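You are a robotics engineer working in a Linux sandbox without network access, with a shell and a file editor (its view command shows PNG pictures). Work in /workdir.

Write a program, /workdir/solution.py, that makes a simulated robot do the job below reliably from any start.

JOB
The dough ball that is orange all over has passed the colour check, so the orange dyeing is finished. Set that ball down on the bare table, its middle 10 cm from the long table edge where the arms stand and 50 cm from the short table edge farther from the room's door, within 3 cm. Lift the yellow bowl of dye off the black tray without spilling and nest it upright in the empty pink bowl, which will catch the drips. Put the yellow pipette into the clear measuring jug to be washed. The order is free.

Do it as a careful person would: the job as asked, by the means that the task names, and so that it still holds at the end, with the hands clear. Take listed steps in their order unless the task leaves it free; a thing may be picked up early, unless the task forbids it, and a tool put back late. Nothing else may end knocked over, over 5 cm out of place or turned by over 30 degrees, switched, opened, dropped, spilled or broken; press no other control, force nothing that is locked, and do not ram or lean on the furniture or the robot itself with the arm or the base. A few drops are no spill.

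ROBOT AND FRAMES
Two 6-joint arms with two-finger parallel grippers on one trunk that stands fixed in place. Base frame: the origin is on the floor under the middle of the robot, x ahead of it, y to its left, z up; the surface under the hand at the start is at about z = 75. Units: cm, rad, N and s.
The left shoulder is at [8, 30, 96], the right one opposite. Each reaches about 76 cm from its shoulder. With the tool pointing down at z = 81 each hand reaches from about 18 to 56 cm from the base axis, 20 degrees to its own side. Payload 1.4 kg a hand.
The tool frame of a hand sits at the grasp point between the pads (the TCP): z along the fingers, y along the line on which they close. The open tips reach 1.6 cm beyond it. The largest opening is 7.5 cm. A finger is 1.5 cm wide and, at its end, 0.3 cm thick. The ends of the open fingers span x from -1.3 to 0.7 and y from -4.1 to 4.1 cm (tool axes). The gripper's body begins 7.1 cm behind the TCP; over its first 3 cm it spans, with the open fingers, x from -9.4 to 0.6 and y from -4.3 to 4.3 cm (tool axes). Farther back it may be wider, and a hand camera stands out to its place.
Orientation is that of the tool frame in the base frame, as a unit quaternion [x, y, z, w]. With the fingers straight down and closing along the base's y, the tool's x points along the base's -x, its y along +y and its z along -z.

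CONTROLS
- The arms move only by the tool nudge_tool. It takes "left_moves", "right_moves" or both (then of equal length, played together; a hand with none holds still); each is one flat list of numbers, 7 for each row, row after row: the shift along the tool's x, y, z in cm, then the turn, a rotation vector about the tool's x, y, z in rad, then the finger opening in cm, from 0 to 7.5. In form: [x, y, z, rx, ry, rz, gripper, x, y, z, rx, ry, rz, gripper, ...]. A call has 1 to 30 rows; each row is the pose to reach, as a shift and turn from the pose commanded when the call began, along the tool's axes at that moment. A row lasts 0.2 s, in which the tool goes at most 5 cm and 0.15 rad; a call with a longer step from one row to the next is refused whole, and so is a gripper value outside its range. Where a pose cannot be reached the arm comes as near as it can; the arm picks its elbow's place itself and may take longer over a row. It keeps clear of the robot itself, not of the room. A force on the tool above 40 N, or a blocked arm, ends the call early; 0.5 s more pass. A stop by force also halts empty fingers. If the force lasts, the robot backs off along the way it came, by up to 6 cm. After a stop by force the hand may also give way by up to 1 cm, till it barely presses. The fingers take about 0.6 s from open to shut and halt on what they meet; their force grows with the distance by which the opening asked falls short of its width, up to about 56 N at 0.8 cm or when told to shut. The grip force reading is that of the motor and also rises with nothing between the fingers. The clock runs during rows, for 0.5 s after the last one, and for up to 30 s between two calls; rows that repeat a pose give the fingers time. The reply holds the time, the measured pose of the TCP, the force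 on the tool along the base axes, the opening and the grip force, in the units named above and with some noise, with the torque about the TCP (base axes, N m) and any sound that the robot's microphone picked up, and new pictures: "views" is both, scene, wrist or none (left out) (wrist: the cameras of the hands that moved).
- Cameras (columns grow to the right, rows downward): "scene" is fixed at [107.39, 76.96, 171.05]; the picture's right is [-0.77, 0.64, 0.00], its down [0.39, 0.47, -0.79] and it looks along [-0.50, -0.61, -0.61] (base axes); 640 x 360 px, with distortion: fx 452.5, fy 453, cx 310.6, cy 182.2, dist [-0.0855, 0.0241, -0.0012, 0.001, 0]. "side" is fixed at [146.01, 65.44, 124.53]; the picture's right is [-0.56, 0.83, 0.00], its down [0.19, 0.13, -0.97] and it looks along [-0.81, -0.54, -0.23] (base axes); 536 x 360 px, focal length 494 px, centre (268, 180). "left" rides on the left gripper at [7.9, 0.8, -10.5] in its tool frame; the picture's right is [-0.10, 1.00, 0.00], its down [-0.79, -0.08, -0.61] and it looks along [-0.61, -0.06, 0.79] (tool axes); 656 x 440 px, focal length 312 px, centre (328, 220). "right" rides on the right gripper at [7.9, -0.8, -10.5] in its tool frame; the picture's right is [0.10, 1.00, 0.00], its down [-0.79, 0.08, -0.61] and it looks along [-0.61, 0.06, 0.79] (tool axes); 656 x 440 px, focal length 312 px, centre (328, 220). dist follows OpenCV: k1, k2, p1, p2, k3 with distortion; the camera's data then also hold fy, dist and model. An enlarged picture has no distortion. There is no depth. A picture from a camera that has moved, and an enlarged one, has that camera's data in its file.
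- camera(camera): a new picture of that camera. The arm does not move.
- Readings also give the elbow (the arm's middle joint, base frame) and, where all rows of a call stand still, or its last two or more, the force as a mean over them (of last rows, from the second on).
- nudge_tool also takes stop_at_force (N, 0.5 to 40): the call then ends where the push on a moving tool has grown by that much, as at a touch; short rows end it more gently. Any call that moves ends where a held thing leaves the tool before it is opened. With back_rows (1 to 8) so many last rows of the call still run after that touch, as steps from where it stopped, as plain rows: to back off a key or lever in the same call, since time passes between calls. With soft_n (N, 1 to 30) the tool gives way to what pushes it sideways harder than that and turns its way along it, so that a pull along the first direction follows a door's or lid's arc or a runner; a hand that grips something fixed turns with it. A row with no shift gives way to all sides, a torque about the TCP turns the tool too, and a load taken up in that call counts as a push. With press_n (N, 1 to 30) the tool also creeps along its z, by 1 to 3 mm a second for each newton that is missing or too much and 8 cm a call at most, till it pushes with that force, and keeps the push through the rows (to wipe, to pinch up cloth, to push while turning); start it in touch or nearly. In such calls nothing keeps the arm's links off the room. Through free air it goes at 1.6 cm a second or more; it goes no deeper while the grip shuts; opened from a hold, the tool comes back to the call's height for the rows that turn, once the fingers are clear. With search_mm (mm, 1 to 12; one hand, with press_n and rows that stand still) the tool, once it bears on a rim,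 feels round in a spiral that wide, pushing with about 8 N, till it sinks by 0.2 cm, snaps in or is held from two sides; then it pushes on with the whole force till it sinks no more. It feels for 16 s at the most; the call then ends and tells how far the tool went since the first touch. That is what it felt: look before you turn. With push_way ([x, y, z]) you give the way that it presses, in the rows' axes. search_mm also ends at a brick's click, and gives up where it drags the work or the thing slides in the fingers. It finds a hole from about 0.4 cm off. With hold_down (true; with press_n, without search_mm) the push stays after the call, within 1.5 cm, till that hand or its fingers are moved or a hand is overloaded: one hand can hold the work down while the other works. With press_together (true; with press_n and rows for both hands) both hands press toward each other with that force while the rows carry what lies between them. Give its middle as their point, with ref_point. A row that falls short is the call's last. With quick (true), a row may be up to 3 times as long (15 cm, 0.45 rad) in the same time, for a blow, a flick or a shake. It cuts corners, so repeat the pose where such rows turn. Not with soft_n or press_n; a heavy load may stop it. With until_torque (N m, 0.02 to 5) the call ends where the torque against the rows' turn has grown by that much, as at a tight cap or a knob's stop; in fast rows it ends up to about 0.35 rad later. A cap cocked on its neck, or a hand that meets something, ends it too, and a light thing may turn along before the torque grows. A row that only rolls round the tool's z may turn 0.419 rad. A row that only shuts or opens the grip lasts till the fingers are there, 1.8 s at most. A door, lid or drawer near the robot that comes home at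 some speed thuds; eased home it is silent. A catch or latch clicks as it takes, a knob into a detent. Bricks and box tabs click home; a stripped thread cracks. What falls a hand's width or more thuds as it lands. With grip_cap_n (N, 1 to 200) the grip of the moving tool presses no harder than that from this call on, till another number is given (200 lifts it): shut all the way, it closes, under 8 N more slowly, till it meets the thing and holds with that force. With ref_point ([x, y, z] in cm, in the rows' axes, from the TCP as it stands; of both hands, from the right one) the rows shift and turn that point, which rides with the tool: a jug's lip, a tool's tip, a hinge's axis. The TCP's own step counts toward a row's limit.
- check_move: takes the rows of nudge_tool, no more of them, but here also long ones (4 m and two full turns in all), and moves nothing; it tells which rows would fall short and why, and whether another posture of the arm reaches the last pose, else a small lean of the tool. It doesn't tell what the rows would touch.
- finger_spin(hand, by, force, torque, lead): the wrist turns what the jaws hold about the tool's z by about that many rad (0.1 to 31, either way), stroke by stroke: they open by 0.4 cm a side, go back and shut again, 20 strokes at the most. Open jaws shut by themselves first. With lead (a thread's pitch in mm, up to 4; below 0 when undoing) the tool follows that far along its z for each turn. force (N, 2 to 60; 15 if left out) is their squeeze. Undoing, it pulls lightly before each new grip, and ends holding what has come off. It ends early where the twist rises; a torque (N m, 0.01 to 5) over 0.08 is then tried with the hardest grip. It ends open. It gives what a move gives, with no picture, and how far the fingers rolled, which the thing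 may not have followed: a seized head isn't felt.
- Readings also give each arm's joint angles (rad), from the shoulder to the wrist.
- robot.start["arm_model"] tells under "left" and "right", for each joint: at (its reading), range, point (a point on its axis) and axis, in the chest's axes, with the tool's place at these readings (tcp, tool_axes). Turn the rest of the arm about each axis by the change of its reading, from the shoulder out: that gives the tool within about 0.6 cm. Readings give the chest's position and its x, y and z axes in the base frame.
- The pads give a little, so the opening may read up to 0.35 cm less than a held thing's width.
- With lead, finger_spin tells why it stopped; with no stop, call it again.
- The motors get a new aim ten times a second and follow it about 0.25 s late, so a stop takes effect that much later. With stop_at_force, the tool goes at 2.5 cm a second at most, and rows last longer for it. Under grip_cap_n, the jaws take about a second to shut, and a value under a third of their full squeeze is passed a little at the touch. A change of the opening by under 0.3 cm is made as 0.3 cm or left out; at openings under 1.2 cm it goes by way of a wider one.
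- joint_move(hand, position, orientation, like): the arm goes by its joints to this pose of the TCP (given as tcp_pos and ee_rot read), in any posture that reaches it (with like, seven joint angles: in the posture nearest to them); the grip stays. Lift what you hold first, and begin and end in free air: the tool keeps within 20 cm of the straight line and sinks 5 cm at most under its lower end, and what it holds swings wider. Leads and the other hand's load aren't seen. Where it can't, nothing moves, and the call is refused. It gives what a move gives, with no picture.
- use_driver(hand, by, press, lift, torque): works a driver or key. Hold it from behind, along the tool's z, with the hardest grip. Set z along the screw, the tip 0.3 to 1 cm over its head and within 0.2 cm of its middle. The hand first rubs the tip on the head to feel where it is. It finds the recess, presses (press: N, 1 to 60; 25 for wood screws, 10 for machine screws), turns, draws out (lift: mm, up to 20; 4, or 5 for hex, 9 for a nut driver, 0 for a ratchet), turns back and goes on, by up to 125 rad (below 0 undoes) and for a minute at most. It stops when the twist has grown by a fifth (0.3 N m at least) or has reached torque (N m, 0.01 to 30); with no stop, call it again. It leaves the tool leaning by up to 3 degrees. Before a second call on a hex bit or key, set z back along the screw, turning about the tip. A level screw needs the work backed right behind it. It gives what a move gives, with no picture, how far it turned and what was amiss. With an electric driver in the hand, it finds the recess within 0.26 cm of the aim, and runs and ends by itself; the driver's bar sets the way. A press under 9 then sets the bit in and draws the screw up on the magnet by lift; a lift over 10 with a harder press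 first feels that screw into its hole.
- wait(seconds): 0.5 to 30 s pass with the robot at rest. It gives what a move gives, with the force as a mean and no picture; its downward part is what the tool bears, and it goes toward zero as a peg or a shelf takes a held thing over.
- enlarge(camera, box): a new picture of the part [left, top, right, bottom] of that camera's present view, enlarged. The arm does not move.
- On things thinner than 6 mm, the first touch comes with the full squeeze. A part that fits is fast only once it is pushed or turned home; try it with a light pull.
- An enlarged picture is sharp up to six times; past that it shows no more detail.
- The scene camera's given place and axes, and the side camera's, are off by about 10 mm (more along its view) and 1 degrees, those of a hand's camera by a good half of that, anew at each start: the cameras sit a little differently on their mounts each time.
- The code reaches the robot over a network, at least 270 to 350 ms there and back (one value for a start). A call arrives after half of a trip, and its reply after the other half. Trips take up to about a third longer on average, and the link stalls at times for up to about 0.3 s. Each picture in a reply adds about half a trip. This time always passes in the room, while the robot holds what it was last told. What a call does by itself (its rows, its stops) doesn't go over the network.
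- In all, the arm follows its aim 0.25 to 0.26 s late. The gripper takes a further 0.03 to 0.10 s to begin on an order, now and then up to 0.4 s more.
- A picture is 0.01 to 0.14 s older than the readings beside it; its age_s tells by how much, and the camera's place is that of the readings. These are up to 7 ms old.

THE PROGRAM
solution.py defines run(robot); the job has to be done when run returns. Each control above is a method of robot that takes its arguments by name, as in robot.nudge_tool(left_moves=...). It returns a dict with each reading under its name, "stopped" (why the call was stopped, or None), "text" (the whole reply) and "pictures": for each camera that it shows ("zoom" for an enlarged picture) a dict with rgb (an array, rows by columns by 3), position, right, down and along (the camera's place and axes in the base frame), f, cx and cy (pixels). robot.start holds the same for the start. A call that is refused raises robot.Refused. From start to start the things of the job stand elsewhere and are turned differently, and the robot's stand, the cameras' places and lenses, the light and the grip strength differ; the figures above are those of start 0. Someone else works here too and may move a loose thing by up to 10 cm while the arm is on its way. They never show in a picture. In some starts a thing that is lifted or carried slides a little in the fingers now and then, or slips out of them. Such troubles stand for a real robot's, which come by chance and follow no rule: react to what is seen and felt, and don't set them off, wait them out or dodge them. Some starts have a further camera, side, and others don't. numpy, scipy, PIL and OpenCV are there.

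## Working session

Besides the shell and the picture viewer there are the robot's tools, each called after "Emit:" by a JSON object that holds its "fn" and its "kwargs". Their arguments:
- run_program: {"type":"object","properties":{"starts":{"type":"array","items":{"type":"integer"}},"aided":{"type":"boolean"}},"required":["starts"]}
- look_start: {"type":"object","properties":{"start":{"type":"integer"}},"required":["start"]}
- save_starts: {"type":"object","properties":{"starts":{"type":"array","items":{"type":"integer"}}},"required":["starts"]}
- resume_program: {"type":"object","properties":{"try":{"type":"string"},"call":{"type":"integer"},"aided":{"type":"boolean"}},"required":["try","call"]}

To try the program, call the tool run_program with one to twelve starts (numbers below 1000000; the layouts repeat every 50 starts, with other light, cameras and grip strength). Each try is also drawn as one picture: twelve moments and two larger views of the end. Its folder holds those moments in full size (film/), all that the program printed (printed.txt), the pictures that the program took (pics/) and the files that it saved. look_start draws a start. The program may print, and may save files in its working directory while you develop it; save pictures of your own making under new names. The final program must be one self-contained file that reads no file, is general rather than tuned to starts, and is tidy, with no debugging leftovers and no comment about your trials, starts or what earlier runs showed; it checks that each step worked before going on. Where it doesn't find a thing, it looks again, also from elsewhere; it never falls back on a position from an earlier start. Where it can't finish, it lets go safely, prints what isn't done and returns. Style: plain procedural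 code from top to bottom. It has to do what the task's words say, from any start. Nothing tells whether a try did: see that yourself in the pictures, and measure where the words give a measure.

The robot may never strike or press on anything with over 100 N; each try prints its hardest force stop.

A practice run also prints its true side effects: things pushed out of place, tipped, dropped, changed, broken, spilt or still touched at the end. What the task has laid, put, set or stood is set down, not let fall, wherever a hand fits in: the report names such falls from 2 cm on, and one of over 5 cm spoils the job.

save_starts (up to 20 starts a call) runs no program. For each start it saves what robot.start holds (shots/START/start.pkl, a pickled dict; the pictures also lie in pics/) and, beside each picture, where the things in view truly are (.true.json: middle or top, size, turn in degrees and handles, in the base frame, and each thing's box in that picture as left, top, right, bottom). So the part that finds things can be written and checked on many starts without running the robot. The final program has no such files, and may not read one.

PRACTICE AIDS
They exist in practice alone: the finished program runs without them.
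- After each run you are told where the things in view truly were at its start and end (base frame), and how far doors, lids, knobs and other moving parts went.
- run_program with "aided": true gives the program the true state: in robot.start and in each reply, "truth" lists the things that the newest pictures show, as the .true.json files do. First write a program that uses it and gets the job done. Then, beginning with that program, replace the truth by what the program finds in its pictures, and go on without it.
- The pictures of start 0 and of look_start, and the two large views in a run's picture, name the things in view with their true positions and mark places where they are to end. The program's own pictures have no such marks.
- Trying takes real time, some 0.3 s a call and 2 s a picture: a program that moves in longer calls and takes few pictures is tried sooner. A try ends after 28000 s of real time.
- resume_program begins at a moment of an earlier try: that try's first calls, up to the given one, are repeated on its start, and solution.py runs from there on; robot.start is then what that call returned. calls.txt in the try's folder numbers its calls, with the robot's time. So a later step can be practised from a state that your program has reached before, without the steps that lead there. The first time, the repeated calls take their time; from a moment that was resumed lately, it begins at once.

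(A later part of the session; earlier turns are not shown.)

```bash
cd /workdir && ls && ls tools src && wc -l src/* && cat tools/build.sh
```

```text
__pycache__
old
out
pics
runs
shots
solution.py
src
start0
tools
src:
00_head.py
10_kin.py
20_move.py
30_truth.py
30a.py
30b.py
40_plan.py
45_look.py
50_job.py
90_dev.py

tools:
ba.py
bowl.py
build.sh
build_aided.sh
dev.py
ends.py
exp1.py
fric.py
kin.py
lib.py
mont.py
moves.py
pic.py
plans.py
resume.py
rp.py
slide.py
sub.py
summ.py
t_bowlplan.py
t_cal.py
t_col.py
t_err.py
t_find.py
t_match.py
t_model.py
t_reg.py
t_round.py
truepose.py
   96 src/00_head.py
  111 src/10_kin.py
  173 src/20_move.py
   39 src/30_truth.py
  223 src/30a.py
  245 src/30b.py
  198 src/40_plan.py
  102 src/45_look.py
  325 src/50_job.py
   90 src/90_dev.py
 1602 total
#!/bin/sh
cd /workdir/src
PARTS="00_head.py 10_kin.py 20_move.py 30a.py 30b.py 40_plan.py 45_look.py 50_job.py"
[ "$1" = dev ] && PARTS="$PARTS 90_dev.py"
python3 - $PARTS <<'PY'
import sys
open('/workdir/solution.py','w').write('\n\n\n'.join(open(f).read().strip('\n') for f in sys.argv[1:])+'\n')
PY
python3 -m py_compile ../solution.py && wc -l ../solution.py
```

```bash
cd /workdir && cat src/00_head.py src/10_kin.py src/20_move.py
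```

```text
"""Tidy up after the orange dyeing.

The pipette goes into the measuring jug, the all-orange ball onto its place on the
bare table, and the yellow bowl of dye into the pink bowl.

Both hand cameras first survey the table and are calibrated on it. Each step then looks
for its thing, plans a grasp that keeps clear of everything seen, looks again on the
way down, and is repeated until a last look shows that it is done. Where one arm cannot
reach both a thing and its place, it lays the thing down within reach of the other.

Lengths are in cm and angles in degrees. A pose is a pair: the TCP and the tool's axes.
"""
from types import SimpleNamespace

import cv2
import numpy as np
from scipy.optimize import least_squares
from scipy.spatial import cKDTree
from scipy.spatial.distance import cdist
from scipy.spatial.transform import Rotation

UP = np.array([0.0, 0.0, 1.0])
FLAT = np.array([1.0, 1.0, 0.0])
TABLE_Z = 75.0

FROM_LONG_EDGE, FROM_SHORT_EDGE = 10.0, 50.0

BALL_RADIUS = 2.55
BOWL_RIM, PINK_RIM, BOWL_HEIGHT, BOWL_SLOPE = 5.88, 5.73, 5.5, 15.3
BOWL_PROFILE = [(0.0, 0.52), (0.3, 0.665), (0.9, 0.786), (2.05, 0.839), (3.2, 0.893), (4.35, 0.946), (5.5, 1.0)]
NESTED_RISE = 1.55
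JUG_FOOT, JUG_RIM, JUG_HEIGHT = 5.0, 6.0, 14.5
PIPETTE_LENGTH = 14.8
TRAY_HEIGHT, TRAY_BORDER = 4.2, 4.0
RESTING_HEIGHT = {"yellow": 0.2, "pink": 0.0, "ball": 2.55, "pipette": 0.5, "jug": 0.0}


# ---------------------------------------------------------------- geometry

def unit(v):
    return v / np.linalg.norm(v, axis=-1, keepdims=True)


def dot(a, b):
    return np.sum(a * b, axis=-1)


def apart(a, b):
    """The horizontal distance between points."""
    return np.linalg.norm((a - b) * FLAT, axis=-1)


def at_height(point, height):
    """The point moved to this height above the table."""
    return point * FLAT + np.multiply.outer(TABLE_Z + height, UP)


def level(angle):
    """The horizontal unit vector at this bearing."""
    a = np.radians(angle)
    return np.stack([np.cos(a), np.sin(a), np.zeros_like(a)], axis=-1)


def bearing(v):
    return np.degrees(np.arctan2(v[..., 1], v[..., 0]))


def wrapped(angle):
    return (angle + 180.0) % 360.0 - 180.0


def turn(axis, angle):
    """Rotation matrices about one axis by these angles."""
    angle = np.radians(np.asarray(angle, float))
    vectors = angle.reshape(-1, 1) * np.asarray(axis, float)
    return Rotation.from_rotvec(vectors).as_matrix().reshape(angle.shape + (3, 3))


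def righting(up):
    """The rotation that stands a slightly tilted direction upright."""
    return Rotation.from_rotvec(np.cross(up, UP)).as_matrix()


def tool_frame(heading, tilt, roll=0.0):
    """Fingers down, tilted toward the heading, and rolled about themselves."""
    return turn(UP, heading) @ turn([0, -1, 0], tilt) @ np.diag([-1.0, 1.0, -1.0]) @ turn(UP, roll)


def angle_between(frame_a, frame_b):
    return np.degrees(Rotation.from_matrix(frame_a.T @ frame_b).magnitude())


def combinations(*choices):
    return [grid.ravel().astype(float) for grid in np.meshgrid(*choices, indexing="ij")]


# ---------------------------------------------------------------- the arms

SIDE = {"left": 1.0, "right": -1.0}
UPPER_ARM, FOREARM, WRIST_LINK = 26.4, 25.22, 7.38
HAND_LENGTH, HAND_OFFSET = 16.66, 4.33
SHOULDER_AHEAD, SHOULDER_Z = 2.0, 96.0
SHORTEST_STRETCH, LONGEST_STRETCH = 17.0, 51.2
FINGER_POINTS = 48


def arm_base(hand):
    return np.array([6.0, 30.0 * SIDE[hand], 0.0])


def heading_to(hand, point):
    return bearing(point - arm_base(hand))


def joints_of(hand, tcp, frame):
    """The six joint angles for these tool poses, and how far the arm has to stretch."""
    fingers = frame[..., 2]
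    wrist = tcp - HAND_LENGTH * fingers - HAND_OFFSET * frame[..., 0] - arm_base(hand)
    swing = np.arctan2(wrist[..., 1], wrist[..., 0])
    ahead, aside = level(np.degrees(swing)), level(np.degrees(swing) + 90)
    link = np.arctan2(dot(fingers, ahead), -fingers[..., 2])
    out = dot(wrist, ahead) - SHOULDER_AHEAD - WRIST_LINK * np.sin(link)
    high = wrist[..., 2] - SHOULDER_Z + WRIST_LINK * np.cos(link)
    stretch, rise = np.hypot(out, high), np.arctan2(high, out)
    s = np.clip(stretch, 5.0, UPPER_ARM + FOREARM - 0.01)
    upper = rise + np.arccos((s * s + UPPER_ARM ** 2 - FOREARM ** 2) / (2 * s * UPPER_ARM))
    fore = rise - np.arccos((s * s + FOREARM ** 2 - UPPER_ARM ** 2) / (2 * s * FOREARM))
    back = -np.cos(link)[..., None] * ahead - np.sin(link)[..., None] * UP
    yaw = np.arcsin(np.clip(dot(fingers, aside), -1, 1))
    roll = np.arctan2(dot(np.cross(back, frame[..., 0]), fingers), dot(back, frame[..., 0]))
    return np.degrees(np.stack([swing, upper, fore - upper, link - fore, yaw, roll], axis=-1)), stretch


def pose_of(hand, joints):
    """The tool pose at these joint angles."""
    upper, fore, link = np.radians(np.cumsum(joints[1:4]))
    frame = tool_frame(joints[0], np.degrees(link)) @ turn([-1, 0, 0], joints[4]) @ turn(UP, joints[5])
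    out = SHOULDER_AHEAD + UPPER_ARM * np.cos(upper) + FOREARM * np.cos(fore) + WRIST_LINK * np.sin(link)
    high = SHOULDER_Z + UPPER_ARM * np.sin(upper) + FOREARM * np.sin(fore) - WRIST_LINK * np.cos(link)
    wrist = arm_base(hand) + out * level(joints[0]) + high * UP
    return wrist + HAND_LENGTH * frame[:, 2] + HAND_OFFSET * frame[:, 0], frame


def reach_margin(arm, tcp, frame):
    """How far these poses are from the arm's limits, in about cm; below zero is out of reach."""
    joints, stretch = joints_of(arm.hand, tcp - arm.shift, frame)
    swing, _, _, pitch, yaw, roll = np.moveaxis(joints - arm.error, -1, 0)
    angles = np.min([75 - abs(swing), 86 - abs(pitch - 76), 80 - abs(yaw), 116 - abs(roll)], axis=0)
    return np.min([LONGEST_STRETCH - stretch, stretch - SHORTEST_STRETCH, angles / 3], axis=0)


def hand_outline(hand, opening):
    """Points on the fingers, then on the gripper's body and the camera, in tool axes."""
    points = []
    for z, thick, back in [(1.6, 0.3, -1.0), (0.6, 0.4, -1.3), (-0.4, 0.55, -1.6), (-1.4, 0.8, -2.1),
                           (-2.4, 1.15, -2.7), (-3.4, 1.5, -3.5), (-4.4, 1.85, -4.6), (-5.4, 2.15, -6.2)]:
        for side in (-1, 1):
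            points += [(0.7, side * opening / 2, z), (0.7, side * (opening / 2 + thick), z),
                       (back, side * (opening / 2 + 0.6 * thick), z)]
    half = max(4.6, opening / 2 + 2.5)
    for z in (-6.5, -10.0):
        points += [(x, y, z) for x in np.linspace(-9.4, 0.6, 6) for y in (-half, half)]
        points += [(x, y, z) for x in (-9.4, 0.6) for y in np.linspace(-half, half, 7)[1:-1]]
    for z in (-13.0, -17.0):
        points += [(-HAND_OFFSET + 3.2 * np.cos(a), 3.2 * np.sin(a), z) for a in np.arange(6) * np.pi / 3]
    y = 0.9 * SIDE[hand]
    points += [(x, y, -11.7) for x in (1.0, 3.0, 5.0, 7.0)]
    points += [(9.1 + dx, y + dy, -12.1 + dz) for dy in (-1.2, 1.2)
               for dx, dz in [(1.7, 0.2), (-1.7, -0.2), (-0.2, 1.7), (0.2, -1.7)]]
    return np.array(points)


def placed(points, tcp, frame):
    """Points given in tool axes, in the base frame for each of many poses."""
    return tcp[:, None] + np.einsum("nij,mj->nmi", frame, points)


def hand_points(hand, tcp, frame, opening):
    """The hand's outline and the wrist motor in the base frame, for many poses."""
    joints = joints_of(hand, tcp, frame)[0]
    wrist = tcp - HAND_LENGTH * frame[..., 2] - HAND_OFFSET * frame[..., 0]
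    motor = np.array([(x, y, z) for x in (-6.5, -10.0) for y, z in [(0, 3.4), (2.9, 1.7), (-2.9, 1.7)]])
    return np.hstack([placed(hand_outline(hand, opening), tcp, frame),
                      placed(motor, wrist, tool_frame(joints[:, 0], joints[:, 1:4].sum(axis=1)))])


def gap_to(things, points):
    """The least distance from each set of points to the things, up to 4 cm."""
    return np.minimum(things.query(points, distance_upper_bound=4.0)[0].min(axis=-1), 4.0)


def room(arm, tcp, frame, opening, things):
    """The least distance from the hand to the things, and from all but its fingers to the table."""
    points = hand_points(arm.hand, tcp, frame, opening)
    return np.minimum(gap_to(things, points), points[:, FINGER_POINTS:, 2].min(axis=1) - TABLE_Z - 0.5)


def ease_of(arm, poses, opening, things):
    """For many candidates, each a series of poses: the worst of reach margin and room."""
    ease = 1.5 * np.min([reach_margin(arm, tcp, frame) for tcp, frame in poses], axis=0)
    for tcp, frame in poses:
        alive = ease > 0
        if alive.any():
            ease[alive] = np.minimum(ease[alive], room(arm, tcp[alive], frame[alive], opening, things))
    return ease


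# ---------------------------------------------------------------- moving

FRICTION = np.array([0.22, 0.72, 0.5, 0.43, 0.35, 0.32])
BACKLASH = np.array([0.15, 0.0, 0.0, 0.0, 0.0, 0.0])
LEAST_BEND = 9.0
WIDE = 7.5


class Stopped(Exception):
    """A move has ended early: the hand met something, or lost what it held."""


def read_pose(reply, hand):
    return np.array(reply[hand + "_tcp_pos"]), Rotation.from_quat(reply[hand + "_ee_rot"]).as_matrix()


def new_arm(robot, hand):
    """An arm's state: its last reply and command, what it holds, its failed grasps and its calibration."""
    return SimpleNamespace(robot=robot, hand=hand, reply=robot.start, command=read_pose(robot.start, hand),
                           opening=WIDE, held=None, failed=[], sag=np.zeros(6), play=np.zeros(6), way=np.zeros(6),
                           error=np.zeros(6), shift=np.zeros(3), mount=np.zeros(3), balance=np.ones(3))


def read_joints(arm):
    return joints_of(arm.hand, *read_pose(arm.reply, arm.hand))[0]


def true_pose(arm, joints):
    """Where the tool really is when the motors read these angles."""
    tcp, frame = pose_of(arm.hand, joints + arm.error)
    return tcp + arm.shift, frame


def tool_pose(arm):
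    return true_pose(arm, read_joints(arm) + arm.play)


def finger_gap(arm):
    return arm.reply[arm.hand + "_finger_gap"]


def holds(arm):
    """Whether the fingers are still held apart by the thing that they have taken."""
    return finger_gap(arm) > 0.6 * arm.held.gap and "left the tool" not in (arm.reply["stopped"] or "")


def send(arm, commands, **options):
    """Play these commanded poses as rows."""
    for first in range(0, len(commands), 30):
        (origin, axes), before = arm.command, read_joints(arm)
        rows = [[*(axes.T @ (tcp - origin)), *Rotation.from_matrix(axes.T @ frame).as_rotvec(), arm.opening]
                for tcp, frame in commands[first:first + 30]]
        arm.reply = arm.robot.nudge_tool(**{arm.hand + "_moves": np.ravel(rows).tolist()}, **options)
        arm.command = commands[first + len(rows) - 1]
        arm.play = np.clip(arm.play + before - read_joints(arm), -BACKLASH, BACKLASH)
        if arm.reply["stopped"] or "out of reach" in arm.reply["text"]:
            arm.command = read_pose(arm.reply, arm.hand)
        if arm.reply["stopped"] or arm.held and not holds(arm):
            raise Stopped(arm.reply["stopped"] or "the fingers are empty")


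def set_fingers(arm, opening, rows=4, **options):
    arm.opening = opening
    send(arm, [arm.command] * rows, **options)


def relax(arm):
    """Stop pressing: command the pose that the tool has."""
    arm.sag, arm.way = np.zeros(6), np.zeros(6)
    send(arm, [read_pose(arm.reply, arm.hand)] * 2)


def path(arm, start, end, speed):
    """Poses a row apart on a straight line that starts and ends softly, turning as the wrist can."""
    first, last = (joints_of(arm.hand, *pose)[0] for pose in (start, end))
    swept = abs(last[0] - first[0]) + abs(np.sum(last[1:4] - first[1:4])) + np.abs(last[4:] - first[4:]).sum()
    count = int(1.5 * max(np.linalg.norm(end[0] - start[0]) / (0.2 * speed), swept / min(6.0, 0.7 * speed))) + 2
    time = np.arange(1, count + 1) / count
    return [(start[0] + s * (end[0] - start[0]), pose_of(arm.hand, first + s * (last - first))[1])
            for s in time * time * (3 - 2 * time)]


def motor_angles(arm, tcp, frame, sag):
    """The angles to ask of the motors for this pose, if the tool sags by this shift and turn."""
    frame = Rotation.from_rotvec(sag[3:]).as_matrix() @ frame
    angles = joints_of(arm.hand, tcp + sag[:3] - arm.shift, frame)[0] - arm.error
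    return angles + max(angles[2] + LEAST_BEND, 0.0) * np.array([0.0, 0.5, -1.0, 0.5, 0.0, 0.0])


def follow(arm, poses, touching=False):
    """Go through these poses, leading each joint by what friction holds it back, and learn the sag."""
    at = motor_angles(arm, *tool_pose(arm), arm.sag)
    lead, commands = joints_of(arm.hand, *arm.command)[0] - at, []
    for pose in poses:
        goal = motor_angles(arm, *pose, arm.sag)
        moving = np.abs(goal - at) > 0.1
        arm.way = np.where(moving, np.sign(goal - at), arm.way)
        at, lead = np.where(moving, goal, at), np.where(moving, arm.way * (FRICTION + BACKLASH), lead)
        commands.append(pose_of(arm.hand, at + lead))
    send(arm, commands + commands[-1:] * 2)
    if not touching:
        tcp, frame = tool_pose(arm)
        short = np.concatenate([poses[-1][0] - tcp, Rotation.from_matrix(poses[-1][1] @ frame.T).as_rotvec()])
        most = np.repeat([2.0, 0.06], 3)
        arm.sag = np.clip(arm.sag + 0.6 * short, -most, most)


def within_reach(arm, tcp, frame):
    """The pose, drawn toward the arm's base as far as it takes to reach it."""
    nearer = tcp - np.arange(0, 30, 0.25)[:, None] * level(heading_to(arm.hand, tcp))
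    return nearer[np.argmax(reach_margin(arm, nearer, frame[None].repeat(len(nearer), axis=0)) > 0)], frame


def move(arm, tcp, frame, speed=6.0, touching=False):
    follow(arm, path(arm, tool_pose(arm), within_reach(arm, tcp, frame), speed), touching)


def settle(arm, tcp, frame, speed=5.0):
    """Go straight to a pose, then nudge each joint by what it is still off."""
    if np.linalg.norm(tool_pose(arm)[0] - tcp) > 1.0:
        move(arm, tcp, frame, speed)
    for _ in range(3):
        if np.linalg.norm(tool_pose(arm)[0] - tcp) < 0.3:
            break
        off = motor_angles(arm, tcp, frame, np.zeros(6)) - motor_angles(arm, *tool_pose(arm), np.zeros(6))
        off = np.where(np.abs(off) > 0.1, off.clip(-1.5, 1.5), 0.0)
        before, arm.way = arm.way, np.where(off, np.sign(off), arm.way)
        command = joints_of(arm.hand, *arm.command)[0] + off + 0.7 * (arm.way - before) * (FRICTION + BACKLASH)
        send(arm, path(arm, arm.command, pose_of(arm.hand, command), 3.0))


def rise(arm, height, speed=6.0):
    tcp, frame = tool_pose(arm)
    move(arm, tcp + height * UP, frame, speed)


def clearance(arm, poses, things):
    """The room that the hand, and what it holds, has at each of these poses."""
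    tcp, frame = (np.array(part) for part in zip(*poses))
    free = room(arm, tcp, frame, max(arm.opening, finger_gap(arm)), things)
    if arm.held:
        points = placed(arm.held.outline, tcp, frame)
        free = np.min([free, gap_to(things, points), points[..., 2].min(axis=1) - TABLE_Z], axis=0)
    return free


def travel(arm, tcp, frame, things, speed=14.0):
    """Go to a pose: straight if the way is clear, else over the lowest height that is."""
    ends = [tool_pose(arm), within_reach(arm, tcp, frame)]
    tight = clearance(arm, ends, things)
    for z in np.arange(min(p[2] for p, _ in ends), TABLE_Z + 35, 1.0):
        stops = [within_reach(arm, p + max(z - p[2], 0) * UP, f) for p, f in ends]
        way = path(arm, *stops, 6.0)
        wanted = (tight + 0.3 * cdist([p for p, _ in way], [p for p, _ in ends])).min(axis=1).clip(max=2.0)
        if (clearance(arm, way, things) > wanted - 0.2).all():
            break
    stops = ends[:1] + [stop for stop, (p, _) in zip(stops, ends) if z > p[2] + 0.1] + ends[1:]
    follow(arm, [pose for a, b in zip(stops, stops[1:]) for pose in path(arm, a, b, speed)])


def lookout(hand, heading, distance, height, tilt):
    return arm_base(hand) + distance * level(heading) + (TABLE_Z + height) * UP, tool_frame(heading, tilt)


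def resting_pose(arm):
    return lookout(arm.hand, 20 * SIDE[arm.hand], 26, 24, 10)


def park(arm, things):
    if np.linalg.norm(tool_pose(arm)[0] - resting_pose(arm)[0]) > 3:
        travel(arm, *resting_pose(arm), things)
```

```bash
cd /workdir && cat src/40_plan.py src/45_look.py
```

```text
# ---------------------------------------------------------------- planning

LEAST_EASE, ENOUGH_EASE = 0.6, 2.0
HOVER, FAR_LOOK = 7.0, 9.0
NEAR_LOOK = {"ball": 4.2, "pipette": 4.2, "yellow": 5.6}
PIPETTE_OPENING, BOWL_OPENING = 3.0, 3.0
PINCH_DEPTH = 3.5


def obstacles(w, *left_out):
    """All that stands on the table, but for the named things."""
    return cKDTree(np.vstack([w.clutter] + [outline_of(name, thing) for name, thing in w.things.items()
                                            if name not in left_out]))


def table_spots(w, step):
    """A grid over the part of the table that lies before the robot."""
    inward, along = combinations(np.arange(4.0, 24.0, step), np.arange(-36.0, 36.0, step))
    return w.table.corner + inward[:, None] * w.table.inward + (along - dot(w.table.corner, w.table.along))[:, None] * w.table.along


def options(**columns):
    return SimpleNamespace(**columns)


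def ball_grasps(arm, middle):
    swerve, tilt = combinations(np.arange(-60, 61, 10), np.arange(10, 51, 5))
    frame = tool_frame(heading_to(arm.hand, middle) + swerve, tilt)
    return options(tcp=middle - frame @ [-0.3, 0.0, 0.3], frame=frame, opening=WIDE,
                   cost=0.012 * tilt + 0.003 * abs(swerve))


def bowl_grasps(arm, middle):
    """Deep pinches of the near rim, the fingers along the wall and the middle of their pads square on it."""
    swerve, extra, lean, roll = combinations(np.arange(-90, 91, 15), [0, 4, 8, 12], np.arange(-40, 41, 10), [-90, 90])
    heading = heading_to(arm.hand, middle) + swerve
    frame = tool_frame(heading, BOWL_SLOPE + extra, roll) @ turn([0, 1, 0], lean)
    rim = middle + BOWL_HEIGHT * UP - (BOWL_RIM - 0.2) * level(heading)
    pads = rim + PINCH_DEPTH / 2 * tool_frame(heading, BOWL_SLOPE)[..., 2]
    return options(tcp=pads - frame @ [-0.3, 0.0, 1.6 - PINCH_DEPTH / 2], frame=frame, opening=BOWL_OPENING,
                   cost=0.05 * extra + 0.012 * abs(lean) + 0.001 * abs(swerve))


def dipped(frame, angle):
    """The tool's axes, tipped so that the far side of the bowl in its pinch goes down by this angle."""
    return turn(unit(np.cross(UP, frame[2, 1] * frame[:, 1])), angle) @ frame


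def levelled(arm):
    """The tool's axes, nearest to its present ones, with which the held bowl is upright."""
    frame = tool_pose(arm)[1]
    return righting(frame @ arm.held.up) @ frame


def stem_poses(hand, point, heading, tilt, lean):
    """Fingertips on the table astride the stem, tilted along it toward the heading and leaning across it."""
    frame = turn(UP, heading) @ turn([1, 0, 0], lean) @ tool_frame(180, -tilt)
    tips = placed(hand_outline(hand, 0.8)[:6], np.zeros((len(frame), 3)), frame)
    return at_height(point - frame @ [-0.4, 0.0, 1.2], -tips[..., 2].min(axis=1)), frame


def carrying_grasps(arm, pipette):
    """Grasps of the pipette's stem near its balance point."""
    flip, tilt, lean = combinations([0, 180], np.arange(-50, 31, 5), [-10, -5, 0, 5, 10])
    tcp, frame = stem_poses(arm.hand, pipette.middle, pipette.heading + flip, tilt, lean)
    return options(tcp=tcp, frame=frame, opening=PIPETTE_OPENING, cost=(tilt / 45) ** 2 + 0.05 * abs(lean))


def hanging_grasps(arm, middle, heading, tilt, lean):
    """Grasps near the pipette's thin end, from which the bulb hangs down once the hand is tilted."""
    tcp, frame = stem_poses(arm.hand, middle - 3.6 * level(heading), heading, tilt, lean)
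    return options(tcp=tcp, frame=frame, opening=PIPETTE_OPENING, cost=0.04 * (35 - tilt) + 0.05 * abs(lean))


def way_back(frame):
    """The direction in which the hand comes to a thing and leaves it."""
    return unit(UP - frame[..., 2])


def grasp_ease(arm, grasps, things):
    """The ease of each grasp and of the ways to and from it; a grasp like a failed one counts less."""
    poses = [(grasps.tcp + way, grasps.frame) for way in (0.0, HOVER * UP, FAR_LOOK * way_back(grasps.frame))]
    ease = np.minimum(ease_of(arm, poses, grasps.opening, things), ENOUGH_EASE)
    for tcp, frame in arm.failed:
        ease -= 0.4 * ((apart(grasps.tcp, tcp) < 2.0) & (angle_between(frame, grasps.frame) < 12))
    return ease


def plan_transfer(w, arm, name, grasps, places, things):
    """The best pair of a grasp and a place for this arm, or None if no pair will do."""
    thing, spin = w.things[name], turn(UP, places.turn)
    take, plan = grasp_ease(arm, grasps, things), None
    for i in np.argsort(grasps.cost - take):
        if take[i] < LEAST_EASE or plan and take[i] - grasps.cost[i] - places.cost.min() < plan.score + 0.1:
            continue
        puts = options(tcp=places.middle + spin @ (grasps.tcp[i] - thing.middle), frame=spin @ grasps.frame[i],
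                       opening=grasps.opening)
        ease = np.minimum(grasp_ease(arm, puts, things), take[i])
        score = ease - grasps.cost[i] - places.cost
        j = np.argmax(np.where(ease < LEAST_EASE, -np.inf, score))
        if ease[j] >= LEAST_EASE and (plan is None or score[j] > plan.score):
            plan = SimpleNamespace(arm=arm, thing=thing, tcp=grasps.tcp[i], frame=grasps.frame[i], score=score[j],
                                   opening=grasps.opening, place=places.middle[j], turn=places.turn[j])
    return plan


def round_places(middles, cost=0.0):
    """Places for a round thing, which may be set down turned any way."""
    middles = np.atleast_2d(middles)
    index, angle = combinations(np.arange(len(middles)), np.arange(-90, 91, 15))
    index = index.astype(int)
    return options(middle=middles[index], turn=angle, cost=np.resize(cost, len(middles))[index] + 0.002 * abs(angle))


def plan_ball(w):
    """Straight to the ball's place if an arm reaches both with ease, else to a free spot nearer to that place."""
    ball, things = w.things["ball"], obstacles(w, "ball")
    goal = at_height(w.target, 0.93 * BALL_RADIUS)
    spots = at_height(table_spots(w, 3.0), 0.93 * BALL_RADIUS)
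    spots = spots[(gap_to(things, at_height(spots, 1.0)[:, None]) > 3.9) & (inside_edge(w, spots) > 6)]
    spots = spots[apart(spots, goal) < apart(ball.middle, goal) - 8]
    cost = np.maximum(0.04 * np.max([apart(spots, arm_base(hand)) for hand in SIDE], axis=0) - 1.0, 1.0)
    best = np.argsort(cost)[:12]
    places = round_places(np.vstack([goal, spots[best]]), np.append(0.0, cost[best]))
    return best_of(plan_transfer(w, arm, "ball", ball_grasps(arm, ball.middle), places, things) for arm in w.arms)


def plan_bowl(w):
    places = round_places(w.things["pink"].middle + NESTED_RISE * UP)
    things = obstacles(w, "yellow", "pink")
    return best_of(plan_transfer(w, arm, "yellow", bowl_grasps(arm, w.things["yellow"].middle), places, things)
                   for arm in w.arms)


def plan_nesting(w, arm):
    """The turn of the hand, as near as may be to its present one, with which the held bowl goes into the pink one."""
    angle = np.arange(-120, 121, 5.0)
    frame = turn(UP, angle) @ levelled(arm)
    tcp = at_height(w.things["pink"].middle, NESTED_RISE) - frame @ arm.held.middle
    ease = grasp_ease(arm, options(tcp=tcp, frame=frame, opening=BOWL_OPENING), obstacles(w, "pink"))
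    return frame[np.argmax(ease - 0.004 * abs(angle))] if ease.max() > 0.3 else None


def plan_insertion(w, arm, end, axis):
    """How to stand a held pipette in the jug, given its lower end and its axis in tool axes."""
    jug, things = w.things["jug"].middle, obstacles(w, "pipette")
    swerve, tilt, ahead, short = combinations(np.arange(-20, 21, 10), np.arange(25, 76, 5), np.arange(-4, 3.1), [0, 0.7, 1.4, 2.5])
    heading = heading_to(arm.hand, jug) + swerve
    frame = tool_frame(heading, tilt)
    low = at_height(jug + ahead[:, None] * level(heading), 0.6 + short)
    tcp = low - frame @ end
    ease = ease_of(arm, [(tcp, frame)], 2.4, things)
    wall = np.minimum(JUG_RIM - apart(low - PIPETTE_LENGTH * frame @ axis, jug), JUG_FOOT - abs(ahead)) - 0.6
    ease = np.minimum(ease, wall)
    score = np.minimum(ease, 1.8) - 0.3 * short - 0.002 * abs(swerve) + 0.5 * (frame @ axis)[:, 2]
    for i in np.argsort(-score)[:60]:
        frames = tool_frame(heading[i], tilt[i] + np.arange(0, 46, 5))
        above = at_height(jug + min(ahead[i], 0) / 2 * level(heading[i]), JUG_HEIGHT + 2.5) - frames @ end
        for k in np.flatnonzero((reach_margin(arm, above, frames) > 0.5) & (ease[i] > LEAST_EASE)):
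            way = [np.array(part) for part in zip(*path(arm, (above[k], frames[k]), (tcp[i], frame[i]), 12.0))]
            if room(arm, *way, 2.4, things).min() > ease[i] - 0.3 and reach_margin(arm, *way).min() > 0:
                return SimpleNamespace(above=(above[k], frames[k]), inside=(tcp[i], frame[i]), score=score[i])
    return None


def plan_washing(w, arm):
    """A grasp of the pipette with which this arm can stand it in the jug."""
    pipette = w.things["pipette"]
    tilt, lean = combinations([25, 30, 35], [-10, -5, 0, 5, 10])
    grasps = hanging_grasps(arm, pipette.middle, np.full(len(tilt), pipette.heading), tilt, lean)
    ease = grasp_ease(arm, grasps, obstacles(w, "pipette"))
    i = np.argmax(np.where(ease < 1.0, -np.inf, ease - grasps.cost))
    axis = level(pipette.heading)
    end = (pipette.middle + PIPETTE_LENGTH / 2 * axis - grasps.tcp[i]) @ grasps.frame[i]
    if ease[i] < 1.0 or plan_insertion(w, arm, end, axis @ grasps.frame[i]) is None:
        return None
    return SimpleNamespace(arm=arm, thing=pipette, tcp=grasps.tcp[i], frame=grasps.frame[i],
                           opening=grasps.opening, end=end, axis=axis @ grasps.frame[i])


def plan_relaying(w, washer):
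    """How to lay the pipette where the washing arm can take it the right way."""
    pipette, things = w.things["pipette"], obstacles(w, "pipette")
    spots = table_spots(w, 2.0)
    index, heading = combinations(np.arange(len(spots)), np.arange(0, 360, 10))
    middle = at_height(spots[index.astype(int)], pipette.middle[2] - TABLE_Z)
    body = middle[:, None] + np.linspace(-0.5, 0.5, 9)[:, None] * PIPETTE_LENGTH * level(heading)[:, None]
    free = np.minimum(gap_to(things, body) - 1.0, inside_edge(w, body).min(axis=1))
    middle, heading, free = middle[free > 1.2], heading[free > 1.2], free[free > 1.2]
    ease = grasp_ease(washer, hanging_grasps(washer, middle, heading, np.full(len(heading), 25.0), 0 * heading), things)
    cost = 0.02 * apart(middle, pipette.middle) - 0.5 * np.minimum(free, 3.0) - ease
    good = [i for i in np.argsort(cost) if ease[i] > 1.5][:150]
    if not good:
        return None
    places = options(middle=middle[good], turn=wrapped(heading[good] - pipette.heading), cost=cost[good])
    return best_of(plan_transfer(w, arm, "pipette", carrying_grasps(arm, pipette), places, things) for arm in w.arms)


# ---------------------------------------------------------------- looking around

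NAMES = ("jug", "yellow", "pink", "ball", "pipette")
VANTAGES = {"left": [(10, 27, 25, 8), (-30, 32, 27, 10), (-22, 44, 25, 15), (5, 42, 25, 15)],
            "right": [(0, 27, 27, 8), (35, 32, 27, 10), (25, 44, 25, 15), (-5, 42, 25, 15),
                      (-45, 42, 25, 15), (-35, 28, 25, 10)]}
NEAR, AFAR = 14.0, 34.0


def survey(w):
    """Look over the table with both hands, calibrate on it, and find its edges and all that is on it."""
    views = []
    for arm in w.arms:
        rise(arm, 9.0, 10.0)
    for swerve in (0, -10):
        for arm in w.arms:
            for heading, *rest in VANTAGES[arm.hand]:
                move(arm, *lookout(arm.hand, heading + swerve, *rest), 14.0)
                views.append(look(arm))
            move(arm, *resting_pose(arm), 14.0)
            own = [view for view in views if view.arm is arm]
            calibrate_mount(arm, own)
            calibrate_colours(arm, own)
        views = [developed(view) for view in views]
        for reach in (10.0, 1.5):
            calibrate_joints(w.arms, views, reach)
        w.table = find_table(views)
        for name in NAMES:
            thing = find_jug(views) if name == "jug" else best_of([find(w, view, name) for view in views])
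            if thing:
                w.things[name] = thing
        if w.table and len(w.things) == len(NAMES):
            break
    if w.table:
        w.target = w.table.corner + FROM_LONG_EDGE * w.table.inward + FROM_SHORT_EDGE * w.table.along
        w.clutter = find_clutter(w, views)


def see(w, arm, name, view=None):
    """Note where the named thing shows, and whatever else has been moved; tell whether that thing shows."""
    view = view or look(arm)
    for holder in w.arms:
        if holder.held:
            tcp, frame = tool_pose(holder)
            view.hidden |= grown(filled(view, project(view, tcp + holder.held.outline @ frame.T)), 8)
    shows = False
    for other in NAMES:
        thing = find(w, view, other) if other == name or other in w.things else None
        if thing and (other == name or thing.score > 0.6 and 2.5 < apart(thing.middle, w.things[other].middle) < 13):
            w.things[other] = thing
            shows |= other == name
    return shows


def by_nearness(w, point):
    return sorted(w.arms, key=lambda arm: apart(point, arm_base(arm.hand)))


def other_arm(w, arm):
    return next(other for other in w.arms if other is not arm)


def make_way(w, arm):
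    """Get the other arm out of this one's way."""
    park(other_arm(w, arm), obstacles(w))


def face(w, arm, point, standoff):
    """Bring a hand's camera to bear on a point, the hand about this far short of it."""
    distance = apart(point, arm_base(arm.hand))
    out = np.clip(distance - standoff, 24.0, 48.0)
    extra = np.clip(distance - out - NEAR, 0.0, 25.0)
    pose = lookout(arm.hand, heading_to(arm.hand, point), out, 21 + 0.25 * extra, 12 + 0.6 * extra)
    if not arm.held:
        arm.opening = WIDE
    travel(arm, *pose, obstacles(w), 10.0 if arm.held else 14.0)


def watch(w, busy, name):
    """Look at a thing with the arm that is not busy with it, from a safe distance."""
    arm = other_arm(w, busy)
    face(w, arm, w.things[name].middle, AFAR)
    return see(w, arm, name)


def look_for(w, name):
    """Look for a thing where it last was, with either hand, and then all over the table."""
    for arm in by_nearness(w, w.things[name].middle) if name in w.things else []:
        make_way(w, arm)
        face(w, arm, w.things[name].middle, NEAR)
        if see(w, arm, name):
            return True
    for arm in w.arms:
        make_way(w, arm)
        arm.opening = WIDE
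        for vantage in VANTAGES[arm.hand]:
            travel(arm, *lookout(arm.hand, *vantage), obstacles(w))
            if see(w, arm, name):
                return True
    return False
```

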